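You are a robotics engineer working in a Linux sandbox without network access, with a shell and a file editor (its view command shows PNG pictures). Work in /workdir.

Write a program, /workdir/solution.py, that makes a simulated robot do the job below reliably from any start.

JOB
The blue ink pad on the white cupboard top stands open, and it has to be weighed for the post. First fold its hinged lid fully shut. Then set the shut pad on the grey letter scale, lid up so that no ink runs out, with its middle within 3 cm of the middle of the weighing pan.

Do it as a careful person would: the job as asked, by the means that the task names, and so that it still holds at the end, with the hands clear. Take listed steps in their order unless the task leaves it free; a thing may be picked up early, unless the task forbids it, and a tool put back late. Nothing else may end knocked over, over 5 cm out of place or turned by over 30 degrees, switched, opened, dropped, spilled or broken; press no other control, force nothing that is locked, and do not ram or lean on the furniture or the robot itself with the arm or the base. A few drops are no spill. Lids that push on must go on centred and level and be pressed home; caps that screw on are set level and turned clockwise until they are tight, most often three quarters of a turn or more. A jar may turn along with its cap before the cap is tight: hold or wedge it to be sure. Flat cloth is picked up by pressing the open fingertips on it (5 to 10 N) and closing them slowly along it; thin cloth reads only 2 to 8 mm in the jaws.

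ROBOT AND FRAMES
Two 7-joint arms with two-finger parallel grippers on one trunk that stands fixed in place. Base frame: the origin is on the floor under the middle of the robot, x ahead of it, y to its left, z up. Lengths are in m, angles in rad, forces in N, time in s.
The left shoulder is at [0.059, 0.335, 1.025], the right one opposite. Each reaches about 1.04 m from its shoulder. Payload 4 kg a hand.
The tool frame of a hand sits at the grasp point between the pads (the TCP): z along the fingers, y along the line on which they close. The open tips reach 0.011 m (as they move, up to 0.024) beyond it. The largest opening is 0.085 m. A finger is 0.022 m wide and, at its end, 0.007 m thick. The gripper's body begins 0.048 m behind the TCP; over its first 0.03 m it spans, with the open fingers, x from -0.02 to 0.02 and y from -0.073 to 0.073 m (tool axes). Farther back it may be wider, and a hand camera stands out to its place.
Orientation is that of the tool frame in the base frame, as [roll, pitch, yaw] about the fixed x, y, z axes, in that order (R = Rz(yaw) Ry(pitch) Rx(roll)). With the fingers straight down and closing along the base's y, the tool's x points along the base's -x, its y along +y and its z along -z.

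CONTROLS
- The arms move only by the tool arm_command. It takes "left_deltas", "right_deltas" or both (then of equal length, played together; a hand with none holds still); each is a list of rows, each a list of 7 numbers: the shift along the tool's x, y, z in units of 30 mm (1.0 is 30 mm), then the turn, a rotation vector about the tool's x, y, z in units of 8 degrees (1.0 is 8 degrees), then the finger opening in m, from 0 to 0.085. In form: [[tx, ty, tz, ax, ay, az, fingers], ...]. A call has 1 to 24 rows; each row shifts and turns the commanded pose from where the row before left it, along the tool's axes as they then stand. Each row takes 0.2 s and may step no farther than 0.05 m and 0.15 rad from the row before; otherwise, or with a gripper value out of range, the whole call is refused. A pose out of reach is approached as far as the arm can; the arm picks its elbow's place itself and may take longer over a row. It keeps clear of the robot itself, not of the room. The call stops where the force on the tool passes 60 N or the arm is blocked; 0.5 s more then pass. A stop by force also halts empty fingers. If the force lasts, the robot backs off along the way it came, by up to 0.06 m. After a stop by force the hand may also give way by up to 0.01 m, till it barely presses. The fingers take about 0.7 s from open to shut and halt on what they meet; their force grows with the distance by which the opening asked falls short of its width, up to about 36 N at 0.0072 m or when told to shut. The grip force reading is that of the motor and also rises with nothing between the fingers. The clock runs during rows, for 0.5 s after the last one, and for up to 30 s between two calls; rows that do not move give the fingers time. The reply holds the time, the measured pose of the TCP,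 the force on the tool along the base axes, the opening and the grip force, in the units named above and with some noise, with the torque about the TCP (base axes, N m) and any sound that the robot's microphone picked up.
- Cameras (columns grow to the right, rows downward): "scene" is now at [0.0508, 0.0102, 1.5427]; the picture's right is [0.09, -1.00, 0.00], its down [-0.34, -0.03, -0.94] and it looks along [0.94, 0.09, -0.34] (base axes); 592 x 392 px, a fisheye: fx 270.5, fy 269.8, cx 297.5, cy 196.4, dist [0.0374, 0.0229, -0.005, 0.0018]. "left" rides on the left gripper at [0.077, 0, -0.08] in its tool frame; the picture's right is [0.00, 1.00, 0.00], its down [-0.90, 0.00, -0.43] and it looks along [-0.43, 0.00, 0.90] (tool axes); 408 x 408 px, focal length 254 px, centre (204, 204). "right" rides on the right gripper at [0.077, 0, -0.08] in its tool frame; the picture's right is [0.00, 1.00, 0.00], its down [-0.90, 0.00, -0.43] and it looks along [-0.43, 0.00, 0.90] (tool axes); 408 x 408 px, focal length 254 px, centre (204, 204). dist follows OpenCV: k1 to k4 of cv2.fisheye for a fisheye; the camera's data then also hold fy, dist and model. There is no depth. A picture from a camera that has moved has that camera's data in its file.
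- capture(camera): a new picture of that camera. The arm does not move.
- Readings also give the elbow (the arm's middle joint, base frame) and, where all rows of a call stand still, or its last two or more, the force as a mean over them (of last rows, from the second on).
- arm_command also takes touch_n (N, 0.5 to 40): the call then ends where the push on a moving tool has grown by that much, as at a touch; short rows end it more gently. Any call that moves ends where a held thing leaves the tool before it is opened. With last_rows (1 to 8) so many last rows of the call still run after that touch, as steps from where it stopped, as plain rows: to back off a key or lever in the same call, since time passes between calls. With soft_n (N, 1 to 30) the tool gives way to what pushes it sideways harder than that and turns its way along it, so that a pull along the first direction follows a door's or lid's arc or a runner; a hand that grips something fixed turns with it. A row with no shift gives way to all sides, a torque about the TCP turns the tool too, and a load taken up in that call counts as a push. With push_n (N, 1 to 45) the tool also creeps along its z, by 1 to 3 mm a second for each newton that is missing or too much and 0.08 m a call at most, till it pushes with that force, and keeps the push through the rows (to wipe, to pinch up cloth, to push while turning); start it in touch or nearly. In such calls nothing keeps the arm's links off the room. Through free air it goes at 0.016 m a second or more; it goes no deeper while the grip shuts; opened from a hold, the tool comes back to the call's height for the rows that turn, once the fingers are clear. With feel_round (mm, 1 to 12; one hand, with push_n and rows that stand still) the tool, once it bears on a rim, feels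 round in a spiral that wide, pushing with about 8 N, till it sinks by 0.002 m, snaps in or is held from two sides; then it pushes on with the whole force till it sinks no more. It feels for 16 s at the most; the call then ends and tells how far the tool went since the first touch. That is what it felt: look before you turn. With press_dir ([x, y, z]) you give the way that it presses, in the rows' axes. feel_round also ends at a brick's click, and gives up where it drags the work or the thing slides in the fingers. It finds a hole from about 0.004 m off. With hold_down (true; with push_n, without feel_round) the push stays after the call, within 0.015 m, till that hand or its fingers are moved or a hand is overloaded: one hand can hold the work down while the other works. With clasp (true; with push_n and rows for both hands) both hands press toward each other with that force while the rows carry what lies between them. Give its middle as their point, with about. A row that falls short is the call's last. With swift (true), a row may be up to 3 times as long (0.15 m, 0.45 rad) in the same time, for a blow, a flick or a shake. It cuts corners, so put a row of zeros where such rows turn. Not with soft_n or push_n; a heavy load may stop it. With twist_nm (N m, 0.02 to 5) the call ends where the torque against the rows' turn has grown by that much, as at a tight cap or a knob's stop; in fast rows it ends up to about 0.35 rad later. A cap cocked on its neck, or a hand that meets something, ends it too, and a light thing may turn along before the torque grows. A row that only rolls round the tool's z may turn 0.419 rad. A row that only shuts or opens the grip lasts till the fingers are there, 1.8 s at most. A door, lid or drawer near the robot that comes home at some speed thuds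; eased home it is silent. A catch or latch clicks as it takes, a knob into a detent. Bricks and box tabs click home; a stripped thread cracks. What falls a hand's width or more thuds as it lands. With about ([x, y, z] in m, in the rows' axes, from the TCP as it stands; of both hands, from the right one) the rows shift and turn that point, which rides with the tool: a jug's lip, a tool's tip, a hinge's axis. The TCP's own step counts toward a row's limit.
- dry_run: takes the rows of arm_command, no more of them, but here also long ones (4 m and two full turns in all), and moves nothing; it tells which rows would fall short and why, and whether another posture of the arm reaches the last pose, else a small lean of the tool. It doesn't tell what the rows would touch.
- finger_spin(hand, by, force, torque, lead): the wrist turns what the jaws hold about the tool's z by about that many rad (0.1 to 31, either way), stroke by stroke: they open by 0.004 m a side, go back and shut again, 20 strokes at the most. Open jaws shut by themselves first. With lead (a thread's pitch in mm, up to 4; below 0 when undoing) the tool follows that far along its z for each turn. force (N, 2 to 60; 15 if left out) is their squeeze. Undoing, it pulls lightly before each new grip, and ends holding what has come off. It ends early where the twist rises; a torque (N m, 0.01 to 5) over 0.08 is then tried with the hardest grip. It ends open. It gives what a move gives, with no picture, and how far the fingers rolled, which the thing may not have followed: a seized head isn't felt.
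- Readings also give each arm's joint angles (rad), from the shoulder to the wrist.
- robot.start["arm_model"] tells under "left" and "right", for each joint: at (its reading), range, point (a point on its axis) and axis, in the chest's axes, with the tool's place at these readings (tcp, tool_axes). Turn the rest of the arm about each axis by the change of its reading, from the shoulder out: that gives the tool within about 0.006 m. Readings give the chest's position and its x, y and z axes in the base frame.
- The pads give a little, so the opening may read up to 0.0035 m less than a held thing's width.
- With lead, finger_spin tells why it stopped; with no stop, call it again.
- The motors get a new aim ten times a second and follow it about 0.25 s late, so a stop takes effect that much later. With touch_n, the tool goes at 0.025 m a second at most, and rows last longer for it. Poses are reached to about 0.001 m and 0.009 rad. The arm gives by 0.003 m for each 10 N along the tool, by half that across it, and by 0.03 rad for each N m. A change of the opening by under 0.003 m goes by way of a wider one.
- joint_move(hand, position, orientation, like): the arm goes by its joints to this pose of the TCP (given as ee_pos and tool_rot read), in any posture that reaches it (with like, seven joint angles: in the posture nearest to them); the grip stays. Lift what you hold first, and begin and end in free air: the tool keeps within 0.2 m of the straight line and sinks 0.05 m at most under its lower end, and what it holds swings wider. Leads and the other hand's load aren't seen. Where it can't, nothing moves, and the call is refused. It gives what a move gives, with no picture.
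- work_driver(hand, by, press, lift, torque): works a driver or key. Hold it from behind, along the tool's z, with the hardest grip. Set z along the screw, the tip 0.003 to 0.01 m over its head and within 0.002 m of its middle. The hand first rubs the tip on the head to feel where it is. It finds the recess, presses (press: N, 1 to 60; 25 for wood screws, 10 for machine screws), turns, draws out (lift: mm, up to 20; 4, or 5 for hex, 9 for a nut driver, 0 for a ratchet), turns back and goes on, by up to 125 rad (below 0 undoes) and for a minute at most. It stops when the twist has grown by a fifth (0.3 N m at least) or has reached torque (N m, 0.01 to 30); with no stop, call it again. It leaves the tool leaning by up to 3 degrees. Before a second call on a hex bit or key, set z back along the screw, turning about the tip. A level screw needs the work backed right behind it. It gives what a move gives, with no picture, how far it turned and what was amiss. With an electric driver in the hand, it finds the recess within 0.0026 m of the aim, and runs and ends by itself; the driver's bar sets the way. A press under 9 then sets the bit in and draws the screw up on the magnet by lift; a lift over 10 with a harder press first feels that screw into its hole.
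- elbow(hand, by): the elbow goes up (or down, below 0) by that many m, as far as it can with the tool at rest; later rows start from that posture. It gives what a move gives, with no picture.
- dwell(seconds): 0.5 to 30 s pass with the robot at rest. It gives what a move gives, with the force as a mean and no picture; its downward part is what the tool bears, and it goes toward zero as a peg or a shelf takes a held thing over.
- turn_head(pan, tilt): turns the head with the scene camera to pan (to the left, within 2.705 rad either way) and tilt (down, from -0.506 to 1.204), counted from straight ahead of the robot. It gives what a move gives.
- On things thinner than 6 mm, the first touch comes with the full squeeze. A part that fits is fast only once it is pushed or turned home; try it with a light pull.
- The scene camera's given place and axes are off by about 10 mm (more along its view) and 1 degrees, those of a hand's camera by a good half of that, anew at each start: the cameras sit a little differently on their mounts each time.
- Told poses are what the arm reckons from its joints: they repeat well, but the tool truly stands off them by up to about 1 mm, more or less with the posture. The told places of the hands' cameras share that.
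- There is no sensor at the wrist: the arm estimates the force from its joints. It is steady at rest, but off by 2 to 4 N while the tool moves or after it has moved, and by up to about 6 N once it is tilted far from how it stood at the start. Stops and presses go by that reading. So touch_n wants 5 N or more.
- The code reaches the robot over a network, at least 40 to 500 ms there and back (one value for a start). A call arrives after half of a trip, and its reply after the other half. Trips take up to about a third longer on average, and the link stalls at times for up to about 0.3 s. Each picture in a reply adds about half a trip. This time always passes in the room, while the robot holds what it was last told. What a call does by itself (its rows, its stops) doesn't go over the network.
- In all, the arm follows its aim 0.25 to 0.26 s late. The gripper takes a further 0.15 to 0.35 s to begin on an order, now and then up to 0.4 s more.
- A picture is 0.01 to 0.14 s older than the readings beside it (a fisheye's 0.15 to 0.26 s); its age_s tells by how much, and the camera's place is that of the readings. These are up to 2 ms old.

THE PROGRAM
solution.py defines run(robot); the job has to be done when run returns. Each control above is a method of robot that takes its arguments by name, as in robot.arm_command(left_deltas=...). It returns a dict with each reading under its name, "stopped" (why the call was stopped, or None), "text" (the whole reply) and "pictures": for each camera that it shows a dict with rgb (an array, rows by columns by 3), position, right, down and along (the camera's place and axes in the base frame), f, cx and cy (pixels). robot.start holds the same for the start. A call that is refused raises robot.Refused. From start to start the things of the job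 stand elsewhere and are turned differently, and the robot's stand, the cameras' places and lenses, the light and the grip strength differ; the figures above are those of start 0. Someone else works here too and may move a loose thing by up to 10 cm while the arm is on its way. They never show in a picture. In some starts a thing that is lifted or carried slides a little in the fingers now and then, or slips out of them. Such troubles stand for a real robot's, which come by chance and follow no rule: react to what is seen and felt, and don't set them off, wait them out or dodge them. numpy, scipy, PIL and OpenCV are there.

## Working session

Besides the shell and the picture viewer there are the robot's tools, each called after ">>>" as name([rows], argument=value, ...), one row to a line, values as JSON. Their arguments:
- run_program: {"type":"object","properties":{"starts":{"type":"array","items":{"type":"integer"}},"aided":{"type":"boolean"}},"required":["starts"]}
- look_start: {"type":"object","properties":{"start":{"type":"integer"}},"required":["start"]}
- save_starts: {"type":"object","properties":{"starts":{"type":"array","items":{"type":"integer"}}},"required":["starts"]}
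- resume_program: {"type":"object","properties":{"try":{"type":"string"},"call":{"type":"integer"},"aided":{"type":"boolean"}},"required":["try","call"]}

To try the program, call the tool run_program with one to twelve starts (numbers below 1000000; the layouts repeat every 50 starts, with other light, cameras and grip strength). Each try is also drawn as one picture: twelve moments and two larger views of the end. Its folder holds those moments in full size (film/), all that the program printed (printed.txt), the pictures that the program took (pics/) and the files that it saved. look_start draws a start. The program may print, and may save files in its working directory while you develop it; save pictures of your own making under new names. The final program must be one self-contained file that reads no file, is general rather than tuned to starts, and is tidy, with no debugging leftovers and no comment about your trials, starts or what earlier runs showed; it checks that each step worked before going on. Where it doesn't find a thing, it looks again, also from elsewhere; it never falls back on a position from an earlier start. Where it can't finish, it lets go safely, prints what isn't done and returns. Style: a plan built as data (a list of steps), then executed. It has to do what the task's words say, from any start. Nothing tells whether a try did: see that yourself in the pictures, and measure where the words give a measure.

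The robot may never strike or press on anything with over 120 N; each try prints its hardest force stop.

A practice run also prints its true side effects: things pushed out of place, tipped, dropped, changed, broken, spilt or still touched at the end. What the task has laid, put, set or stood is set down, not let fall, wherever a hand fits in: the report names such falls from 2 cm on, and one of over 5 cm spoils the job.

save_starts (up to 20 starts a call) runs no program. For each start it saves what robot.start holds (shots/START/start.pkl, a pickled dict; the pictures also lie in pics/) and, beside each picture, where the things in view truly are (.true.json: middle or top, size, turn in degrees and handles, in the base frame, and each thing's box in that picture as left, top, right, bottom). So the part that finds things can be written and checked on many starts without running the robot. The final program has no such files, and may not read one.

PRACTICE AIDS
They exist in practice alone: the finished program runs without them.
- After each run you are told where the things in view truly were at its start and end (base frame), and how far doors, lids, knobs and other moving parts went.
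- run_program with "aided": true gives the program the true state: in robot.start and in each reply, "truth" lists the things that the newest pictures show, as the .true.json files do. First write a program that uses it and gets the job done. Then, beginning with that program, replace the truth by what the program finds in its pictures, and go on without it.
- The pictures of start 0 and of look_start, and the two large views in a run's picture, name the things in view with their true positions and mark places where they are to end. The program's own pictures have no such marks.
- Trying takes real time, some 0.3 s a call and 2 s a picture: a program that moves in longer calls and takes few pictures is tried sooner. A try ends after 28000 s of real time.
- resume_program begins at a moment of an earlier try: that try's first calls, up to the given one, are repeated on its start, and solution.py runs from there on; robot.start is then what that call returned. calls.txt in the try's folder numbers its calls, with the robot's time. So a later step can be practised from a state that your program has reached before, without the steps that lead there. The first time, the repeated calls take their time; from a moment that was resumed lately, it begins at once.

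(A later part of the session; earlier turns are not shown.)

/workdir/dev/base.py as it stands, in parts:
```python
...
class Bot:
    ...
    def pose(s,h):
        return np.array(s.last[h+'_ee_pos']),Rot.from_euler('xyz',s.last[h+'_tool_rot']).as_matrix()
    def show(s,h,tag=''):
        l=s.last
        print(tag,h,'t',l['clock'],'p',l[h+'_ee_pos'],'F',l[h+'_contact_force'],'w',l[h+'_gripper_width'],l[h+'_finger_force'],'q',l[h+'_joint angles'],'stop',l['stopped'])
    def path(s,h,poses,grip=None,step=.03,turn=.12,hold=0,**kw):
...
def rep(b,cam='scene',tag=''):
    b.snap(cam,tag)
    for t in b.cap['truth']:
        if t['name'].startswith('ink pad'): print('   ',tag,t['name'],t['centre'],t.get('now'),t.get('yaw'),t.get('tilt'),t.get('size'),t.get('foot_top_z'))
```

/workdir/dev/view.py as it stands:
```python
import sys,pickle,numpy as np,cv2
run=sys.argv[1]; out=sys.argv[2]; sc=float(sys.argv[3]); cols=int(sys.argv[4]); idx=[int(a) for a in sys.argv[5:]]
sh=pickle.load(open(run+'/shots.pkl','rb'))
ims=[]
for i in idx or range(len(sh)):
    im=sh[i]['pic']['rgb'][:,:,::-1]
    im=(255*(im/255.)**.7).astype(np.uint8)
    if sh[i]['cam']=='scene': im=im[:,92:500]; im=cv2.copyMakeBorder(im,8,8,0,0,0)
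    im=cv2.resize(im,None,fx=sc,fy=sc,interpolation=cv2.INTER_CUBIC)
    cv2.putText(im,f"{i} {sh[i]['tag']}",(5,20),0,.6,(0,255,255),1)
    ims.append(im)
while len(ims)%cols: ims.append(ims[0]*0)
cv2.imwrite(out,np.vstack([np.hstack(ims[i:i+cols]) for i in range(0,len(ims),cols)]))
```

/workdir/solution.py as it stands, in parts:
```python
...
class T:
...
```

>>> run_program(starts=[2,9,10,16,20,26,32,36], aided=true)

```text
start 2: the program ran to its end; ended at 73 s after 40 calls; force stops 0; side effects: none; picture: runs/009_start2/film.png
truly, at the start (base frame, m): ink pad lid middle [0.781, -0.154, 0.848], turned to 95.1 degrees (shut 0.0, open 170.0); ink pad middle [0.736, -0.154, 0.807], turned -90.0 degrees; letter scale pan top [0.756, 0.073, 0.818], turned -90.0 degrees; pickup card middle [0.69, -0.36, 0.8], turned 0.0 degrees; letter scale tare button middle [0.652, 0.018, 0.819], slid to -0.0 (shut 0.0, open 0.002); new tape roll middle [0.708, -0.51, 0.824], turned 0.0 degrees; letter scale middle [0.738, 0.073, 0.809], turned -90.0 degrees
truly, at the end (base frame, m): ink pad lid middle [0.755, 0.073, 0.833], turned to -0.0 degrees (shut 0.0, open 170.0); ink pad middle [0.755, 0.074, 0.825], turned -32.0 degrees; letter scale pan top [0.756, 0.073, 0.818], turned -90.0 degrees; letter scale middle [0.738, 0.073, 0.809], turned -90.0 degrees; letter scale tare button middle [0.652, 0.018, 0.819], slid to -0.0 (shut 0.0, open 0.002); rubber stamp middle [0.858, -0.107, 0.839], turned -90.0 degrees; pickup card middle [0.69, -0.36, 0.8], turned 0.0 degrees; new tape roll middle [0.708, -0.51, 0.824], turned 0.0 degrees; teaspoon middle [0.698, -0.615, 0.807], turned 3.0 degrees
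truly, parts that move: ink pad lid turns from 0 (shut) to 170 (open) degrees: 95.1 at the start, -0 to 95.1 on the way, -0 at the end; letter scale tare button slides from 0 (shut) to 2 (open) mm: -0 at the start, -0 to -0 on the way, -0 at the end; top supply cupboard drawer slides from 0 (shut) to 308 (open) mm: 0 at the start, 0 to 0 on the way, 0 at the end; left supply cupboard door turns from 0 (shut) to 108 (open) degrees: 0 at the start, 0 to 0 on the way, 0 at the end

start 9: the program ran to its end; ended at 76 s after 39 calls; force stops 0; side effects: none; picture: runs/009_start9/film.png
truly, at the start (base frame, m): ink pad lid middle [0.663, -0.284, 0.848], turned to 95.1 degrees (shut 0.0, open 170.0); ink pad middle [0.618, -0.284, 0.807], turned -90.0 degrees; letter scale pan top [0.756, -0.004, 0.818], turned -90.0 degrees; letter scale tare button middle [0.652, -0.059, 0.819], slid to -0.0 (shut 0.0, open 0.002); letter scale middle [0.738, -0.004, 0.809], turned -90.0 degrees; pickup card middle [0.69, -0.41, 0.8], turned 0.0 degrees; new tape roll middle [0.708, -0.56, 0.824], turned 0.0 degrees
truly, at the end (base frame, m): ink pad lid middle [0.756, -0.004, 0.833], turned to -0.0 degrees (shut 0.0, open 170.0); ink pad middle [0.757, -0.004, 0.825], turned -37.0 degrees; letter scale pan top [0.756, -0.004, 0.818], turned -90.0 degrees; letter scale middle [0.738, -0.004, 0.809], turned -90.0 degrees; letter scale tare button middle [0.652, -0.059, 0.819], slid to -0.0 (shut 0.0, open 0.002); rubber stamp middle [0.858, -0.184, 0.839], turned -90.0 degrees; pickup card middle [0.69, -0.41, 0.8], turned 0.0 degrees; new tape roll middle [0.708, -0.56, 0.824], turned 0.0 degrees
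truly, parts that move: ink pad lid turns from 0 (shut) to 170 (open) degrees: 95.1 at the start, -0 to 95.1 on the way, -0 at the end; letter scale tare button slides from 0 (shut) to 2 (open) mm: -0 at the start, -0 to -0 on the way, -0 at the end; top supply cupboard drawer slides from 0 (shut) to 308 (open) mm: 0 at the start, 0 to 0 on the way, 0 at the end; left supply cupboard door turns from 0 (shut) to 108 (open) degrees: 0 at the start, 0 to 0 on the way, 0 at the end

start 10: the program ran to its end; ended at 81 s after 42 calls; force stops 0; side effects: none; picture: runs/009_start10/film.png
truly, at the start (base frame, m): ink pad lid middle [0.862, -0.058, 0.848], turned to 95.1 degrees (shut 0.0, open 170.0); ink pad middle [0.817, -0.058, 0.807], turned -90.0 degrees; letter scale pan top [0.806, 0.095, 0.818], turned -90.0 degrees; pickup card middle [0.74, -0.36, 0.8], turned 0.0 degrees; letter scale tare button middle [0.702, 0.04, 0.819], slid to -0.0 (shut 0.0, open 0.002); new tape roll middle [0.758, -0.51, 0.824], turned 0.0 degrees
truly, at the end (base frame, m): ink pad lid middle [0.782, -0.073, 0.815], turned to -0.0 degrees (shut 0.0, open 170.0); ink pad middle [0.783, -0.072, 0.807], turned -77.0 degrees; letter scale pan top [0.806, 0.095, 0.818], turned -90.0 degrees; letter scale middle [0.788, 0.095, 0.809], turned -90.0 degrees; letter scale tare button middle [0.702, 0.04, 0.819], slid to -0.0 (shut 0.0, open 0.002); rubber stamp middle [0.908, -0.085, 0.839], turned -90.0 degrees; pickup card middle [0.74, -0.36, 0.8], turned 0.0 degrees; new tape roll middle [0.758, -0.51, 0.824], turned 0.0 degrees
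truly, parts that move: ink pad lid turns from 0 (shut) to 170 (open) degrees: 95.1 at the start, -0 to 95.1 on the way, -0 at the end; letter scale tare button slides from 0 (shut) to 2 (open) mm: -0 at the start, -0 to -0 on the way, -0 at the end; top supply cupboard drawer slides from 0 (shut) to 308 (open) mm: 0 at the start, 0 to 0 on the way, 0 at the end; left supply cupboard door turns from 0 (shut) to 108 (open) degrees: 0 at the start, 0 to 0 on the way, 0 at the end

start 16: the program ran to its end; ended at 85 s after 40 calls; force stops 0; side effects: none; picture: runs/009_start16/film.png
truly, at the start (base frame, m): ink pad lid middle [0.923, -0.205, 0.848], turned to 95.1 degrees (shut 0.0, open 170.0); ink pad middle [0.878, -0.205, 0.807], turned -90.0 degrees; letter scale pan top [0.756, 0.08, 0.818], turned -90.0 degrees; letter scale tare button middle [0.652, 0.025, 0.819], slid to -0.0 (shut 0.0, open 0.002); letter scale middle [0.738, 0.08, 0.809], turned -90.0 degrees; pickup card middle [0.69, -0.36, 0.8], turned 0.0 degrees; new tape roll middle [0.708, -0.51, 0.824], turned 0.0 degrees; teaspoon middle [0.698, -0.615, 0.807], turned 3.0 degrees; rubber stamp middle [0.858, -0.1, 0.839], turned -90.0 degrees
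truly, at the end (base frame, m): ink pad lid middle [0.758, 0.08, 0.833], turned to -0.0 degrees (shut 0.0, open 170.0); ink pad middle [0.758, 0.081, 0.825], turned -32.0 degrees; letter scale pan top [0.756, 0.08, 0.818], turned -90.0 degrees; letter scale middle [0.738, 0.08, 0.809], turned -90.0 degrees; letter scale tare button middle [0.652, 0.025, 0.819], slid to -0.0 (shut 0.0, open 0.002); rubber stamp middle [0.858, -0.1, 0.839], turned -90.0 degrees; pickup card middle [0.69, -0.36, 0.8], turned 0.0 degrees; new tape roll middle [0.708, -0.51, 0.824], turned 0.0 degrees; teaspoon middle [0.698, -0.615, 0.807], turned 3.0 degrees
truly, parts that move: ink pad lid turns from 0 (shut) to 170 (open) degrees: 95.1 at the start, -0 to 95.1 on the way, -0 at the end; letter scale tare button slides from 0 (shut) to 2 (open) mm: -0 at the start, -0 to -0 on the way, -0 at the end; top supply cupboard drawer slides from 0 (shut) to 308 (open) mm: 0 at the start, 0 to 0 on the way, 0 at the end; left supply cupboard door turns from 0 (shut) to 108 (open) degrees: 0 at the start, 0 to 0 on the way, 0 at the end

start 20: the program ran to its end; ended at 73 s after 40 calls; force stops 0; side effects: none; picture: runs/009_start20/film.png
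truly, at the start (base frame, m): ink pad lid middle [0.811, -0.106, 0.848], turned to 95.1 degrees (shut 0.0, open 170.0); ink pad middle [0.766, -0.106, 0.807], turned -90.0 degrees; letter scale pan top [0.72, 0.19, 0.818], turned -90.0 degrees; pickup card middle [0.59, -0.31, 0.8], turned 0.0 degrees; new tape roll middle [0.608, -0.46, 0.824], turned 0.0 degrees; letter scale tare button middle [0.616, 0.135, 0.819], slid to -0.0 (shut 0.0, open 0.002); pickup card middle [0.78, -0.27, 0.8], turned 0.0 degrees; red-edged seal sticker middle [0.779, -0.422, 0.828], turned -82.0 degrees; teaspoon middle [0.598, -0.565, 0.807], turned 3.0 degrees; letter scale middle [0.702, 0.19, 0.809], turned -90.0 degrees; full paper roll middle [0.798, -0.42, 0.828], turned -90.0 degrees; top supply cupboard drawer middle [0.622, -0.37, 0.63], slid to 0.0 (shut 0.0, open 0.308)
truly, at the end (base frame, m): ink pad lid middle [0.719, 0.189, 0.833], turned to -0.0 degrees (shut 0.0, open 170.0); ink pad middle [0.719, 0.19, 0.825], turned -24.0 degrees; letter scale pan top [0.72, 0.19, 0.818], turned -90.0 degrees; letter scale middle [0.702, 0.19, 0.809], turned -90.0 degrees; letter scale tare button middle [0.616, 0.135, 0.819], slid to -0.0 (shut 0.0, open 0.002); rubber stamp middle [0.823, 0.011, 0.839], turned -91.0 degrees; new tape roll middle [0.608, -0.46, 0.824], turned 0.0 degrees; pickup card middle [0.59, -0.31, 0.8], turned 0.0 degrees; red-edged seal sticker middle [0.779, -0.422, 0.828], turned -82.0 degrees; teaspoon middle [0.598, -0.565, 0.807], turned 3.0 degrees; full paper roll middle [0.798, -0.42, 0.828], turned -90.0 degrees; full paper roll middle [0.778, -0.51, 0.828], turned -60.0 degrees; pickup card middle [0.78, -0.27, 0.8], turned 0.0 degrees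; mug middle [0.568, -0.67, 0.847], turned 100.0 degrees; lid middle [0.788, -0.7, 1.01], turned 0.0 degrees
truly, parts that move: ink pad lid turns from 0 (shut) to 170 (open) degrees: 95.1 at the start, -0 to 95.1 on the way, -0 at the end; letter scale tare button slides from 0 (shut) to 2 (open) mm: -0 at the start, -0 to -0 on the way, -0 at the end; top supply cupboard drawer slides from 0 (shut) to 308 (open) mm: 0 at the start, 0 to 0 on the way, 0 at the end

start 26: the program ran to its end; ended at 74 s after 40 calls; force stops 0; side effects: none; picture: runs/009_start26/film.png
truly, at the start (base frame, m): ink pad lid middle [0.835, -0.101, 0.848], turned to 95.1 degrees (shut 0.0, open 170.0); ink pad middle [0.79, -0.101, 0.807], turned -90.0 degrees; letter scale pan top [0.982, 0.14, 0.818], turned -90.0 degrees; pickup card middle [0.79, -0.36, 0.8], turned 0.0 degrees; letter scale tare button middle [0.878, 0.085, 0.819], slid to -0.0 (shut 0.0, open 0.002)
truly, at the end (base frame, m): ink pad lid middle [0.983, 0.138, 0.833], turned to -0.0 degrees (shut 0.0, open 170.0); ink pad middle [0.983, 0.139, 0.825], turned -23.0 degrees; letter scale pan top [0.982, 0.14, 0.818], turned -90.0 degrees; letter scale middle [0.964, 0.14, 0.809], turned -90.0 degrees; letter scale tare button middle [0.878, 0.085, 0.819], slid to -0.0 (shut 0.0, open 0.002); rubber stamp middle [1.084, -0.04, 0.839], turned -90.0 degrees; pickup card middle [0.79, -0.36, 0.8], turned 0.0 degrees; new tape roll middle [0.808, -0.51, 0.824], turned 0.0 degrees
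truly, parts that move: ink pad lid turns from 0 (shut) to 170 (open) degrees: 95.1 at the start, -0 to 95.1 on the way, -0 at the end; letter scale tare button slides from 0 (shut) to 2 (open) mm: -0 at the start, -0 to -0 on the way, -0 at the end; top supply cupboard drawer slides from 0 (shut) to 308 (open) mm: 0 at the start, 0 to 0 on the way, 0 at the end; left supply cupboard door turns from 0 (shut) to 108 (open) degrees: 0 at the start, 0 to 0 on the way, 0 at the end

start 32: the program ran to its end; ended at 78 s after 38 calls; force stops 0; side effects: none; picture: runs/009_start32/film.png
truly, at the start (base frame, m): ink pad lid middle [0.669, 0.035, 0.848], turned to 95.1 degrees (shut 0.0, open 170.0); ink pad middle [0.624, 0.035, 0.807], turned -90.0 degrees; letter scale pan top [0.878, 0.14, 0.818], turned -90.0 degrees; pickup card middle [0.69, -0.36, 0.8], turned 0.0 degrees
truly, at the end (base frame, m): ink pad lid middle [0.879, 0.14, 0.833], turned to -0.0 degrees (shut 0.0, open 170.0); ink pad middle [0.879, 0.141, 0.825], turned -24.0 degrees; letter scale pan top [0.878, 0.14, 0.818], turned -90.0 degrees; letter scale middle [0.86, 0.14, 0.809], turned -90.0 degrees; letter scale tare button middle [0.774, 0.085, 0.819], slid to -0.0 (shut 0.0, open 0.002); rubber stamp middle [0.98, -0.04, 0.839], turned -90.0 degrees; pickup card middle [0.69, -0.36, 0.8], turned 0.0 degrees; new tape roll middle [0.708, -0.51, 0.824], turned 0.0 degrees; teaspoon middle [0.698, -0.615, 0.807], turned 3.0 degrees
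truly, parts that move: ink pad lid turns from 0 (shut) to 170 (open) degrees: 95.1 at the start, -0 to 95.1 on the way, -0 at the end; letter scale tare button slides from 0 (shut) to 2 (open) mm: -0 at the start, -0 to -0 on the way, -0 at the end; left supply cupboard door turns from 0 (shut) to 108 (open) degrees: 0 at the start, 0 to 0 on the way, 0 at the end

start 36: the program ran to its end; ended at 78 s after 40 calls; force stops 0; side effects: none; picture: runs/009_start36/film.png
truly, at the start (base frame, m): ink pad lid middle [0.987, -0.107, 0.848], turned to 95.1 degrees (shut 0.0, open 170.0); ink pad middle [0.942, -0.107, 0.807], turned -90.0 degrees; letter scale pan top [0.915, 0.19, 0.818], turned -90.0 degrees; pickup card middle [0.74, -0.31, 0.8], turned 0.0 degrees; new tape roll middle [0.758, -0.46, 0.824], turned 0.0 degrees
truly, at the end (base frame, m): ink pad lid middle [0.914, 0.19, 0.833], turned to -0.0 degrees (shut 0.0, open 170.0); ink pad middle [0.915, 0.191, 0.825], turned -21.0 degrees; letter scale pan top [0.915, 0.19, 0.818], turned -90.0 degrees; letter scale middle [0.897, 0.19, 0.809], turned -90.0 degrees; letter scale tare button middle [0.811, 0.135, 0.819], slid to -0.0 (shut 0.0, open 0.002); rubber stamp middle [1.017, 0.01, 0.839], turned -90.0 degrees; new tape roll middle [0.758, -0.46, 0.824], turned 0.0 degrees; pickup card middle [0.74, -0.31, 0.8], turned 0.0 degrees; teaspoon middle [0.748, -0.565, 0.807], turned 3.0 degrees
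truly, parts that move: ink pad lid turns from 0 (shut) to 170 (open) degrees: 95.1 at the start, -0 to 95.1 on the way, -0 at the end; letter scale tare button slides from 0 (shut) to 2 (open) mm: -0 at the start, -0 to -0 on the way, -0 at the end; top supply cupboard drawer slides from 0 (shut) to 308 (open) mm: 0 at the start, 0 to 0 on the way, 0 at the end
```

```bash
cd /workdir; ls runs; cut -c1-230 runs/009_start10/log.txt; for s in 2 9 16 20 26 32 36; do echo == $s; grep "^('   '" runs/009_start$s/log.txt | cut -c8-100 | awk -F"', " '{k=$2; if(k!=p) print; p=k}' | head -5; done; python3 dev/view.py runs/009_start10 pics/v.png 1.1 4 0 1 2 3 4 5 6 7
```

```text
002_start1
004_start0
005_start0
006_start0
007_start0
007_start4
007_start8
008_start0
009_start10
009_start16
009_start2
009_start20
009_start26
009_start32
009_start36
009_start9
('park', 'right', 9.2, [0.5499, -0.3599, 1.12], [-1.2, -0.9, -1.7], 0.0852, [0.095, -0.3331, 1.444], [0.061, 0.08, 0.169, 1.653, -0.08, 0.922, 0.14], None)
('park', 'left', 17.1, [0.5503, 0.3597, 1.12], [1.5, -0.6, -1.1], 0.0852, [0.097, 0.33, 1.4439], [0.145, 0.084, 0.26, 1.649, -0.091, 0.93, 0.141], None)
('survey', 'right', 19.7, [0.7105, -0.1705, 1.1701], [-1.9, 0.1, -1.3], 0.0852, [0.268, -0.2491, 1.382], [0.398, 0.555, 0.218, 0.824, -0.003, 1.299, -0.239], None)
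('survey', 'left', 22.4, [0.7099, 0.17, 1.17], [0.0, 1.8, -2.8], 0.0852, [0.266, 0.25, 1.3831], [0.393, 0.55, 0.201, 0.833, 0.012, 1.292, -0.251], None)
('   ', 'survey', [0.817, -0.058, 0.807], -90.0, 0, 95.1, [0.806, 0.095, 0.818], -90.0)
('   ', 'survey', [0.817, -0.058, 0.807], -90.0, 0, 95.1, [0.806, 0.095, 0.818], -90.0)
('   ', 'open', [0.817, -0.058, 0.807], -90.0, 0, 95.1, [0.806, 0.095, 0.818], -90.0)
('behind', 'right', 30.4, [0.8774, -0.0569, 0.9271], [-3.9, -0.2, -0.6], 0.0552, [0.375, -0.1529, 1.2402], [0.529, 1.03, 0.286, 0.864, 0.147, 0.559, -0.565], None)
('swept', 'right', 35.9, [0.7952, -0.058, 0.8572], [-1.1, -0.7, 0.8], 0.0552, [0.327, -0.107, 1.261], [0.714, 0.967, 0.449, 1.328, 0.161, 0.202, -0.728], None)
('   ', 'shut', [0.817, -0.058, 0.807], -90.0, 0, -0.0, [0.806, 0.095, 0.818], -90.0)
('press', 'right', 41.6, [0.8136, -0.0574, 0.8354], [-2.9, -1.8, 2.3], 0.0703, [0.345, -0.1059, 1.239], [0.682, 1.031, 0.435, 1.255, 0.148, 0.209, -0.717], "stopped in row 7 (right hand): the force on the tool changed by as much a
('dragged', 'right', 44.5, [0.7766, -0.0769, 0.8345], [-1.2, -1.0, 11.0], 0.0715, [0.358, -0.1839, 1.2839], [0.473, 0.906, 0.18, 1.518, 0.353, -0.079, -0.525], None)
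('   ', 'dragged', [0.782, -0.075, 0.807], -77.0, 0, -0.0, [0.806, 0.095, 0.818], -90.0)
('over', 'left', 55.5, [0.7727, -0.0356, 0.9417], [-1.0, 0.7, 0.0], 0.0852, [0.433, 0.2848, 1.2139], [0.134, 1.11, -0.321, 0.665, -0.466, 1.056, 1.281], None)
('   ', 'over', [0.782, -0.075, 0.807], -77.0, 0, -0.0, [0.806, 0.095, 0.818], -90.0)
('   ', 'hover', [0.782, -0.075, 0.807], -77.0, 0, -0.0, [0.806, 0.095, 0.818], -90.0)
('down', 'left', 62.6, [0.7728, -0.0349, 0.8221], [-1.5, -1.6, -0.4], 0.0852, [0.4559, 0.29, 1.1619], [0.115, 1.243, -0.342, 0.773, -0.517, 0.869, 1.45], None)
('gripped', 'left', 65.1, [0.7729, -0.0348, 0.8225], [-0.8, -1.1, -0.6], 0.072, [0.4561, 0.29, 1.1629], [0.115, 1.243, -0.342, 0.773, -0.517, 0.869, 1.45], None)
('   ', 'gripped', [0.782, -0.075, 0.807], -77.0, 0, -0.0, [0.806, 0.095, 0.818], -90.0)
('lifted', 'left', 67.7, [0.7725, -0.0347, 0.8596], [-1.6, -0.7, -1.1], 0.0005, [0.4489, 0.289, 1.181], [0.119, 1.196, -0.335, 0.752, -0.504, 0.927, 1.407], 'stopped in row 4 (left hand): the held thing left the tool; the commande
('   ', 'lifted', [0.783, -0.072, 0.807], -77.0, 0, -0.0, [0.806, 0.095, 0.818], -90.0)
('carried', 'left', 71.0, [0.7706, 0.1159, 0.8606], [-0.4, 1.4, -0.3], 0.0, [0.381, 0.3331, 1.297], [0.009, 0.873, -0.328, 1.529, -0.784, 0.031, 1.159], None)
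('   ', 'carried', [0.783, -0.072, 0.807], -77.0, 0, -0.0, [0.806, 0.095, 0.818], -90.0)
('set', 'left', 74.0, [0.7699, 0.1146, 0.8432], [-1.6, 1.3, 5.1], 0.0, [0.3921, 0.345, 1.282], [-0.028, 0.918, -0.396, 1.538, -0.756, -0.031, 1.176], None)
('   ', 'set', [0.783, -0.072, 0.807], -77.0, 0, -0.0, [0.806, 0.095, 0.818], -90.0)
('   ', 'end', [0.783, -0.072, 0.807], -77.0, 0, -0.0, [0.806, 0.095, 0.818], -90.0)
== 2
 'survey', [0.736, -0.154, 0.807], -90.0, 0, 95.1, [0.756, 0.073, 0.818], -90.0)
 'shut', [0.736, -0.154, 0.807], -90.0, 0, -0.0, [0.756, 0.073, 0.818], -90.0)
 'dragged', [0.738, -0.154, 0.807], -80.0, 0, -0.0, [0.756, 0.073, 0.818], -90.0)
 'gripped', [0.737, -0.154, 0.807], -80.0, 0, -0.0, [0.756, 0.073, 0.818], -90.0)
 'lifted', [0.738, -0.152, 0.845], -80.0, 1, 0.0, [0.756, 0.073, 0.818], -90.0)
== 9
 'survey', [0.618, -0.284, 0.807], -90.0, 0, 95.1, [0.756, -0.004, 0.818], -90.0)
 'shut', [0.618, -0.284, 0.807], -90.0, 0, -0.0, [0.756, -0.004, 0.818], -90.0)
 'lifted', [0.619, -0.284, 0.846], -90.0, 0, 0.0, [0.756, -0.004, 0.818], -90.0)
 'carried', [0.757, -0.003, 0.846], -37.0, 1, 0.1, [0.756, -0.004, 0.818], -90.0)
 'set', [0.757, -0.004, 0.825], -37.0, 0, 0.1, [0.756, -0.004, 0.818], -90.0)
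== 16
 'survey', [0.878, -0.205, 0.807], -90.0, 0, 95.1, [0.756, 0.08, 0.818], -90.0)
 'shut', [0.878, -0.205, 0.807], -90.0, 0, -0.0, [0.756, 0.08, 0.818], -90.0)
 'dragged', [0.78, -0.222, 0.807], -62.0, 0, -0.0, [0.756, 0.08, 0.818], -90.0)
 'gripped', [0.781, -0.222, 0.807], -62.0, 0, -0.0, [0.756, 0.08, 0.818], -90.0)
 'lifted', [0.781, -0.222, 0.846], -62.0, 1, 0.0, [0.756, 0.08, 0.818], -90.0)
== 20
 'survey', [0.766, -0.106, 0.807], -90.0, 0, 95.1, [0.72, 0.19, 0.818], -90.0)
 'shut', [0.766, -0.106, 0.807], -90.0, 0, -0.0, [0.72, 0.19, 0.818], -90.0)
 'dragged', [0.768, -0.122, 0.807], -76.0, 0, -0.0, [0.72, 0.19, 0.818], -90.0)
 'lifted', [0.768, -0.121, 0.846], -76.0, 0, 0.0, [0.72, 0.19, 0.818], -90.0)
 'carried', [0.72, 0.19, 0.843], -24.0, 1, 0.1, [0.72, 0.19, 0.818], -90.0)
== 26
 'survey', [0.79, -0.101, 0.807], -90.0, 0, 95.1, [0.982, 0.14, 0.818], -90.0)
 'shut', [0.79, -0.101, 0.807], -90.0, 0, -0.0, [0.982, 0.14, 0.818], -90.0)
 'dragged', [0.774, -0.099, 0.807], -77.0, 0, -0.0, [0.982, 0.14, 0.818], -90.0)
 'lifted', [0.774, -0.1, 0.845], -77.0, 0, 0.0, [0.982, 0.14, 0.818], -90.0)
 'carried', [0.981, 0.139, 0.845], -24.0, 1, -0.0, [0.982, 0.14, 0.818], -90.0)
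== 32
 'survey', [0.624, 0.035, 0.807], -90.0, 0, 95.1, [0.878, 0.14, 0.818], -90.0)
 'shut', [0.624, 0.035, 0.807], -90.0, 0, -0.0, [0.878, 0.14, 0.818], -90.0)
 'gripped', [0.624, 0.034, 0.807], -89.0, 0, -0.0, [0.878, 0.14, 0.818], -90.0)
 'lifted', [0.624, 0.034, 0.844], -90.0, 0, -0.0, [0.878, 0.14, 0.818], -90.0)
 'carried', [0.878, 0.14, 0.84], -25.0, 8, 0.1, [0.878, 0.14, 0.818], -90.0)
== 36
 'survey', [0.942, -0.107, 0.807], -90.0, 0, 95.1, [0.915, 0.19, 0.818], -90.0)
 'shut', [0.942, -0.107, 0.807], -90.0, 0, -0.0, [0.915, 0.19, 0.818], -90.0)
 'dragged', [0.883, -0.067, 0.807], -51.0, 0, -0.0, [0.915, 0.19, 0.818], -90.0)
 'gripped', [0.883, -0.068, 0.807], -51.0, 0, -0.0, [0.915, 0.19, 0.818], -90.0)
 'lifted', [0.883, -0.067, 0.844], -51.0, 0, 0.0, [0.915, 0.19, 0.818], -90.0)
```

View /workdir/pics/v.png

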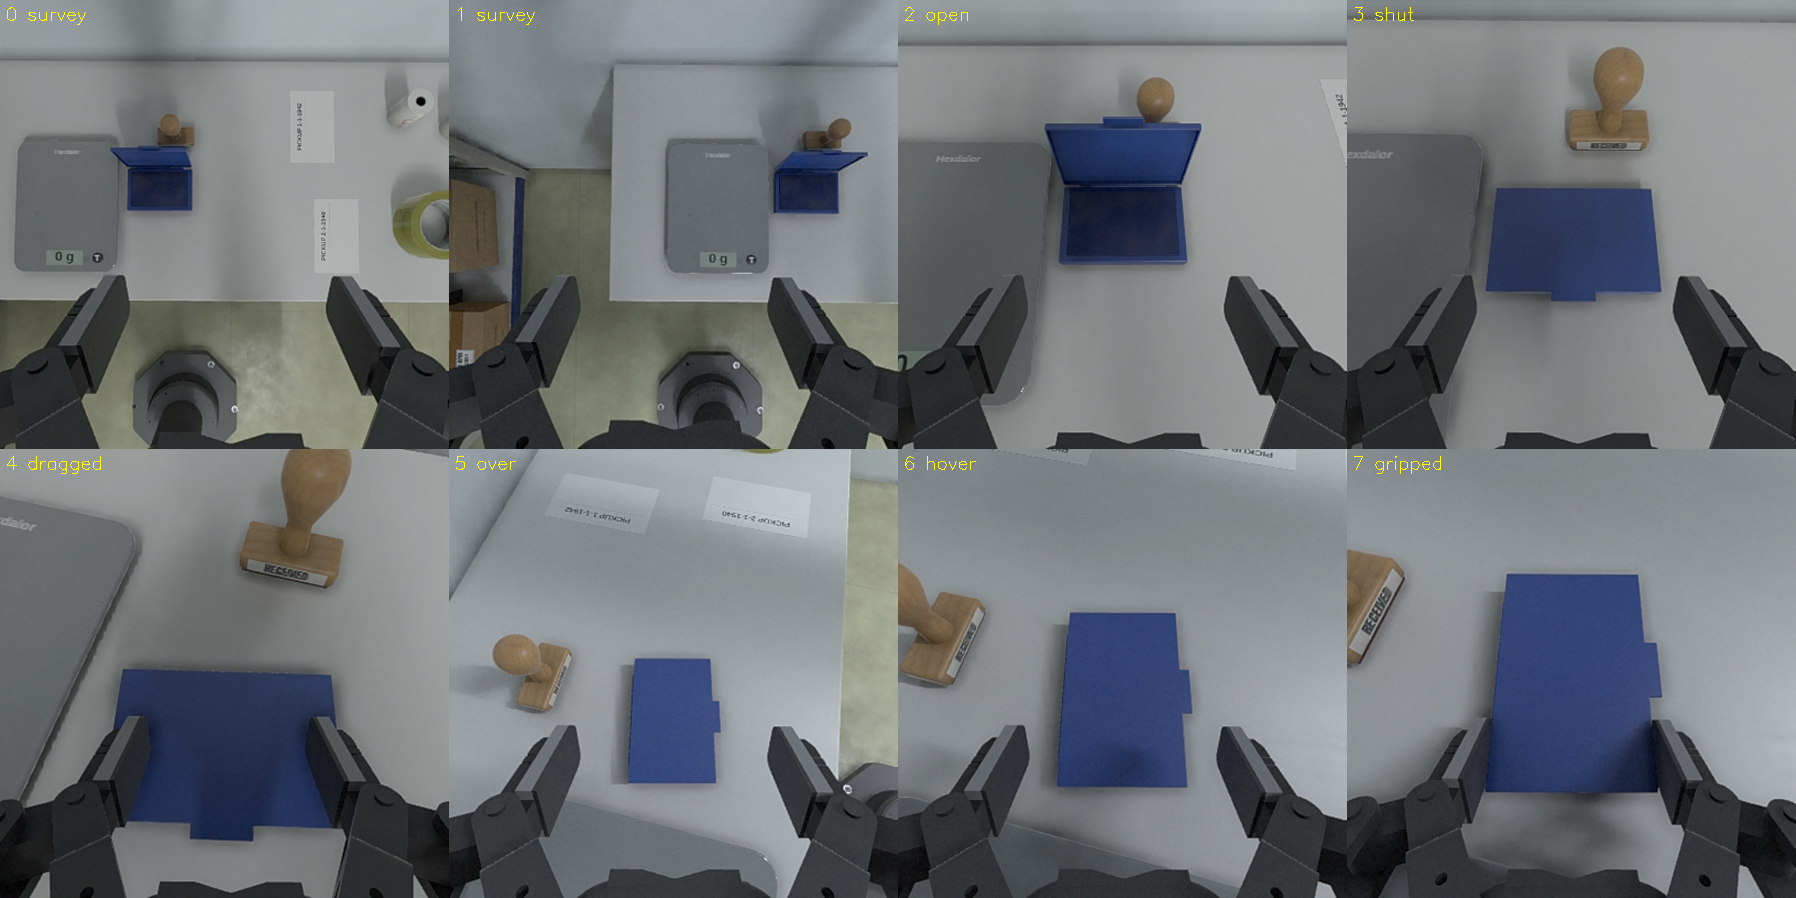

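```bash
cd /workdir && grep -n "" runs/009_start2/calls.txt | sed -n 24,36p; cat > dev/t5.py <<'E'
def run(robot):
    b=Bot(robot); h='left'; b.grip[h]=0
    b.show(h); rep(b,h,'start')
    p,R=b.pose(h)
    for d in ([0,0,.035],[.03,0,0],[0,.03,0]):
        v=R.T@np.array(d)/.03
        rows=[[*map(float,v*s),0,0,0,0] for s in (1,0,-1,0)*5]
        b.last=robot.arm_command(left_deltas=rows,swift=True); b.show(h); rep(b,h,'shaken')
    b.last=robot.dwell(seconds=20); rep(b,h,'dwelt')
E
cat dev/base.py dev/t5.py > solution.py
```

```text
24:24 54.1 s arm_command
25:25 54.4 s capture
26:26 55.5 s arm_command
27:27 57.8 s arm_command
28:28 59.8 s arm_command
29:29 60.0 s capture
30:30 61.5 s arm_command
31:31 61.9 s capture
32:32 64.9 s arm_command
33:33 65.1 s capture
34:34 66.3 s arm_command
35:35 68.0 s arm_command
36:36 68.2 s capture
```

>>> resume_program(try="runs/009_start2", call=30, aided=true)

```text
start 2: the program ran to its end; ended at 99 s after 9 calls; force stops 0; side effects: ink pad is still touched; ink pad lid is still touched; picture: runs/010_start2/film.png
truly, at the start (base frame, m): ink pad lid middle [0.781, -0.154, 0.848], turned to 95.1 degrees (shut 0.0, open 170.0); ink pad middle [0.736, -0.154, 0.807], turned -90.0 degrees; letter scale pan top [0.756, 0.073, 0.818], turned -90.0 degrees; pickup card middle [0.69, -0.36, 0.8], turned 0.0 degrees; letter scale tare button middle [0.652, 0.018, 0.819], slid to -0.0 (shut 0.0, open 0.002); new tape roll middle [0.708, -0.51, 0.824], turned 0.0 degrees; letter scale middle [0.738, 0.073, 0.809], turned -90.0 degrees
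truly, at the end (base frame, m): ink pad lid middle [0.737, -0.153, 0.854], turned to 0.2 degrees (shut 0.0, open 170.0); ink pad middle [0.738, -0.153, 0.845], turned -80.0 degrees; letter scale pan top [0.756, 0.073, 0.818], turned -90.0 degrees; rubber stamp middle [0.858, -0.107, 0.839], turned -90.0 degrees; letter scale middle [0.738, 0.073, 0.809], turned -90.0 degrees; pickup card middle [0.69, -0.36, 0.8], turned 0.0 degrees; pickup card middle [0.88, -0.32, 0.8], turned 0.0 degrees; new tape roll middle [0.708, -0.51, 0.824], turned 0.0 degrees; top supply cupboard drawer middle [0.722, -0.42, 0.63], slid to 0.0 (shut 0.0, open 0.308); red-edged seal sticker middle [0.879, -0.472, 0.828], turned -82.0 degrees; full paper roll middle [0.898, -0.47, 0.828], turned -90.0 degrees; teaspoon middle [0.698, -0.615, 0.807], turned 3.0 degrees
truly, parts that move: ink pad lid turns from 0 (shut) to 170 (open) degrees: 95.1 at the start, -0 to 95.1 on the way, 0.2 at the end; letter scale tare button slides from 0 (shut) to 2 (open) mm: -0 at the start, -0 to -0 on the way, -0 at the end; top supply cupboard drawer slides from 0 (shut) to 308 (open) mm: 0 at the start, 0 to 0 on the way, 0 at the end; left supply cupboard door turns from 0 (shut) to 108 (open) degrees: 0 at the start, 0 to 0 on the way, 0 at the end
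 left t 61.5 p [0.731, -0.1128, 0.8593] F [-1.3, 0.2, -1.1] w 0.0718 26.7 q [0.22, 1.176, -0.372, 0.813, -0.468, 0.838, 1.353] stop None
    start ink pad lid [0.737, -0.152, 0.854] 0.0 None None None None
    start ink pad [0.738, -0.152, 0.845] None -80.0 1 [0.11, 0.072, 0.014] [0.838, 0.853]
 left t 66.6 p [0.7308, -0.113, 0.8593] F [1.1, -1.0, 1.4] w 0.0718 27.1 q [0.222, 1.175, -0.367, 0.815, -0.475, 0.838, 1.356] stop None
    shaken ink pad lid [0.737, -0.152, 0.853] 0.0 None None None None
    shaken ink pad [0.738, -0.152, 0.845] None -80.0 0 [0.11, 0.072, 0.014] [0.838, 0.853]
 left t 71.8 p [0.7309, -0.1123, 0.8596] F [0.4, 0.4, -0.3] w 0.0718 26.5 q [0.223, 1.169, -0.353, 0.826, -0.496, 0.833, 1.37] stop None
    shaken ink pad lid [0.737, -0.153, 0.853] 0.2 None None None None
    shaken ink pad [0.738, -0.153, 0.845] None -80.0 0 [0.11, 0.072, 0.014] [0.837, 0.852]
 left t 77.6 p [0.7307, -0.1128, 0.86] F [-0.6, 0.9, 0.1] w 0.0718 26.5 q [0.216, 1.171, -0.379, 0.826, -0.466, 0.826, 1.356] stop None
    shaken ink pad lid [0.737, -0.153, 0.854] 0.2 None None None None
    shaken ink pad [0.738, -0.153, 0.845] None -80.0 0 [0.11, 0.072, 0.014] [0.838, 0.853]
    dwelt ink pad lid [0.737, -0.153, 0.854] 0.2 None None None None
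    dwelt ink pad [0.738, -0.153, 0.845] None -80.0 1 [0.11, 0.072, 0.014] [0.838, 0.853]
```

```bash
cd /workdir && cat > dev/z.py <<'E'
import pickle,numpy as np,cv2
def crop(run,i,box,sc):
    im=pickle.load(open(f'runs/{run}/shots.pkl','rb'))[i]['pic']['rgb'][box[1]:box[3],box[0]:box[2],::-1]
    return cv2.resize((255*(im/255.)**.6).astype(np.uint8),None,fx=sc,fy=sc,interpolation=cv2.INTER_CUBIC)
a=crop('009_start10',6,(0,230,408,408),4); b=crop('005_start0',5,(0,20,408,250),4)
cv2.imwrite('pics/v.png',np.vstack([a,b]))
E
python3 dev/z.py
```

```text
(no output)
```

View /workdir/pics/v.png

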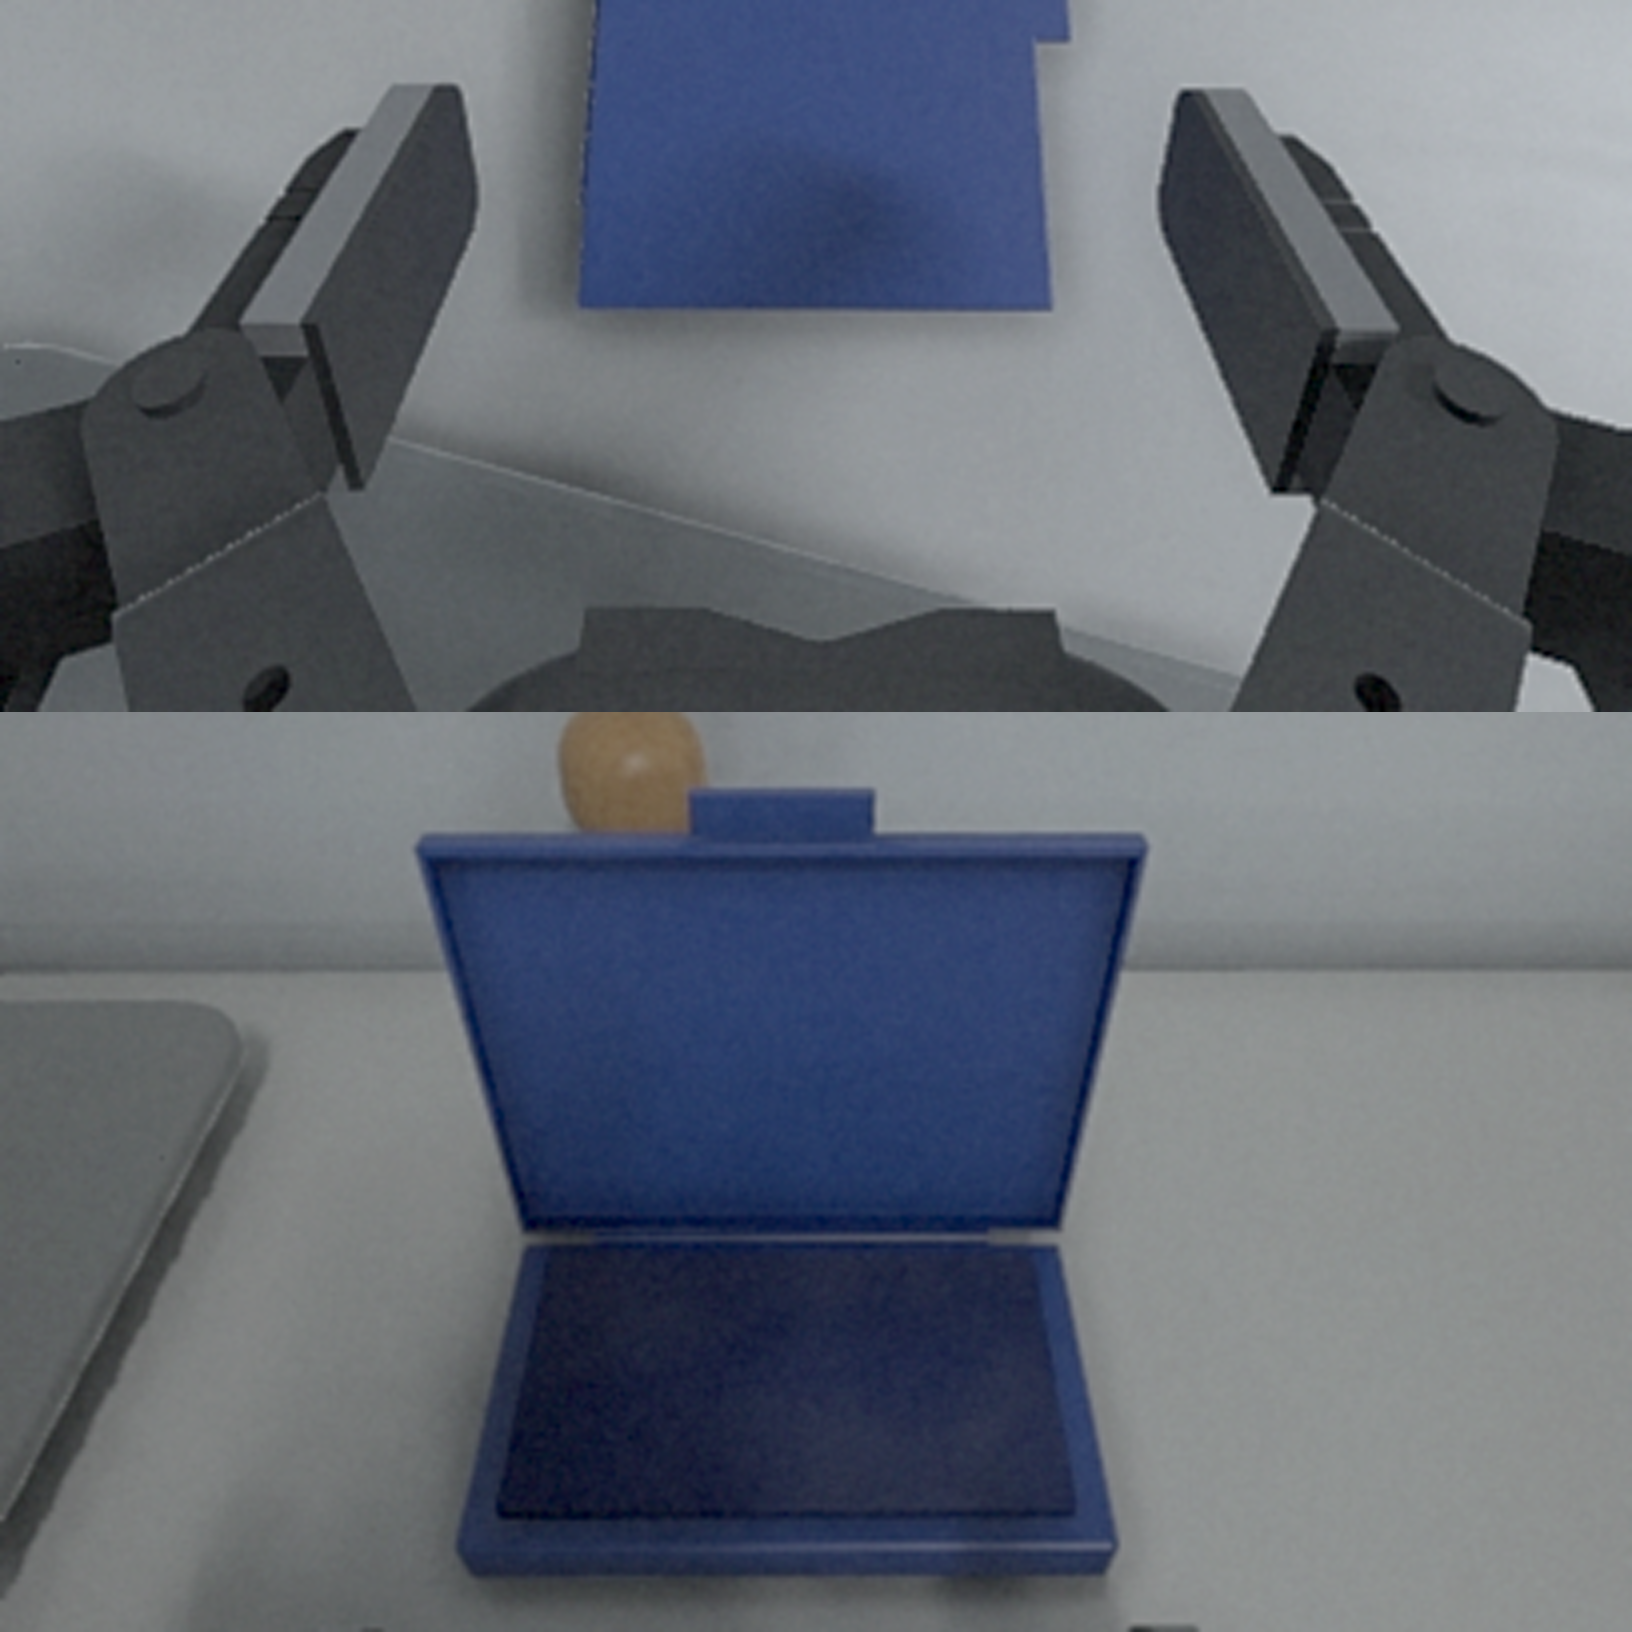

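```bash
cd /workdir && cat > dev/data.py <<'E'
import pickle,glob,numpy as np
from scipy.spatial.transform import Rotation as Rot
np.set_printoptions(precision=4, suppress=True, linewidth=170)
def load(pats=('runs/007_*','runs/009_*')):
    out={}
    for p in pats:
        for d in sorted(glob.glob(p)):
            try: out[d.split('/')[1]]=pickle.load(open(d+'/shots.pkl','rb'))
            except FileNotFoundError: pass
    return out
def tr(s,name):
    for t in s['truth'] or []:
        if t['name']==name: return t
def tool(s):
    h=s['cam']; r=s['read']
    return np.array(r[h+'_ee_pos']),Rot.from_euler('xyz',r[h+'_tool_rot']).as_matrix()
E
cat > dev/c.py <<'E'
import sys; sys.path.insert(0,'dev')
from data import *
import cv2
D=load()
def proj(p,X):
    A=np.column_stack([p['right'],p['down'],p['along']]); q=(np.array(X)-p['position'])@A
    return (q[:2]/q[2]*p['f']+[p['cx'],p['cy']])
for k,sh in D.items():
    for s in sh[:2]:
        p=s['pic']; im=cv2.blur(p['rgb'],(3,3)); t=tr(s,'ink pad'); l=tr(s,'ink pad lid'); pan=tr(s,'letter scale pan')
        def at(X):
            u=np.round(proj(p,X)).astype(int)
            return im[u[1],u[0]].tolist() if (0<=u).all() and (u<408).all() else None
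        if t and l and pan:
            c=np.array(t['centre']); q=np.array(pan['top'])
            print(k,s['cam'],p['f'],'felt',at(c),'lid',at(l['centre']),'table',at(c+[0,-.09,0]),'scale',at(q),'disp',at(q+[-.104,.024,0]),'finger',im[330,30].tolist(),'noise',np.round(np.median(np.abs(p['rgb'][50:200].astype(float)-im[50:200])),1))
ims=[]
for k in list(D)[1:9]:
    s=[s for s in D[k] if s['tag']=='carried'][0]; ims.append(s['pic']['rgb'][:,:,::-1])
cv2.imwrite('pics/v.png',(255*(np.vstack([np.hstack(ims[:4]),np.hstack(ims[4:])])/255.)**.7).astype(np.uint8))
E
python3 dev/c.py
```

```text
007_start0 right 254.2 felt [8, 10, 26] lid [10, 22, 56] table [93, 97, 97] scale [48, 52, 53] disp None finger [14, 15, 17] noise 1.0
007_start0 left 254.2 felt [9, 12, 28] lid [10, 22, 56] table [93, 97, 95] scale [56, 60, 59] disp [68, 78, 71] finger [20, 22, 22] noise 1.0
007_start4 right 254.2 felt [10, 15, 35] lid [25, 33, 61] table [82, 87, 93] scale [55, 59, 65] disp None finger [16, 18, 20] noise 1.0
007_start4 left 254.2 felt [11, 15, 32] lid [51, 54, 57] table None scale [55, 58, 59] disp [68, 75, 72] finger [47, 37, 24] noise 1.0
007_start8 right 254.2 felt [4, 7, 22] lid [9, 21, 57] table [99, 103, 108] scale [54, 58, 62] disp [66, 76, 74] finger [63, 66, 53] noise 1.0
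007_start8 left 254.2 felt None lid None table None scale [61, 69, 74] disp [76, 91, 89] finger [48, 53, 57] noise 0.0
009_start10 right 254.2 felt [11, 14, 32] lid [14, 26, 61] table [107, 112, 111] scale [66, 70, 71] disp [81, 92, 85] finger [20, 21, 22] noise 1.0
009_start10 left 254.2 felt [10, 15, 34] lid [18, 30, 71] table [110, 117, 120] scale [67, 73, 76] disp [82, 96, 91] finger [18, 19, 21] noise 1.0
009_start16 right 254.2 felt [6, 9, 26] lid [7, 19, 55] table [79, 87, 95] scale [47, 53, 59] disp [59, 71, 71] finger [10, 12, 15] noise 1.0
009_start16 left 254.2 felt [9, 13, 35] lid None table None scale [58, 66, 75] disp [75, 90, 93] finger [13, 17, 21] noise 1.0
009_start2 right 254.2 felt [7, 9, 22] lid [14, 20, 46] table [89, 89, 89] scale [51, 53, 53] disp [37, 42, 38] finger [40, 41, 42] noise 1.0
009_start2 left 254.2 felt [11, 14, 33] lid [16, 26, 59] table None scale [63, 67, 67] disp [82, 94, 86] finger [15, 15, 15] noise 1.0
009_start20 right 254.2 felt [9, 13, 31] lid [12, 22, 58] table [80, 84, 87] scale [54, 57, 61] disp None finger [15, 17, 19] noise 1.0
009_start20 left 254.2 felt [12, 15, 31] lid [13, 22, 52] table [80, 81, 80] scale [58, 60, 59] disp [65, 71, 66] finger [18, 18, 18] noise 1.0
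009_start26 right 254.2 felt [7, 10, 28] lid [8, 19, 56] table [83, 88, 91] scale [50, 54, 58] disp [64, 73, 70] finger [13, 14, 15] noise 1.0
009_start26 left 254.2 felt [7, 11, 31] lid [20, 31, 67] table [87, 92, 96] scale [54, 62, 64] disp [72, 84, 82] finger [16, 18, 19] noise 1.0
009_start32 right 254.2 felt [7, 10, 21] lid [34, 37, 47] table [91, 92, 94] scale [51, 53, 56] disp [56, 61, 60] finger [57, 57, 45] noise 1.0
009_start32 left 254.2 felt [11, 15, 37] lid [42, 47, 61] table [14, 17, 16] scale [60, 67, 70] disp [67, 78, 76] finger [62, 52, 36] noise 1.0
009_start36 right 254.2 felt [6, 9, 27] lid [7, 19, 55] table [86, 92, 101] scale [50, 55, 61] disp None finger [30, 32, 29] noise 1.0
009_start36 left 254.2 felt [9, 14, 35] lid [14, 27, 67] table [103, 111, 119] scale [63, 70, 76] disp [77, 91, 91] finger [13, 14, 16] noise 1.0
009_start9 right 254.2 felt [7, 10, 27] lid [33, 37, 57] table [16, 17, 17] scale [60, 64, 66] disp [49, 52, 55] finger [18, 20, 21] noise 1.0
009_start9 left 254.2 felt None lid None table None scale [55, 59, 62] disp [71, 82, 79] finger [13, 14, 15] noise 1.0
```

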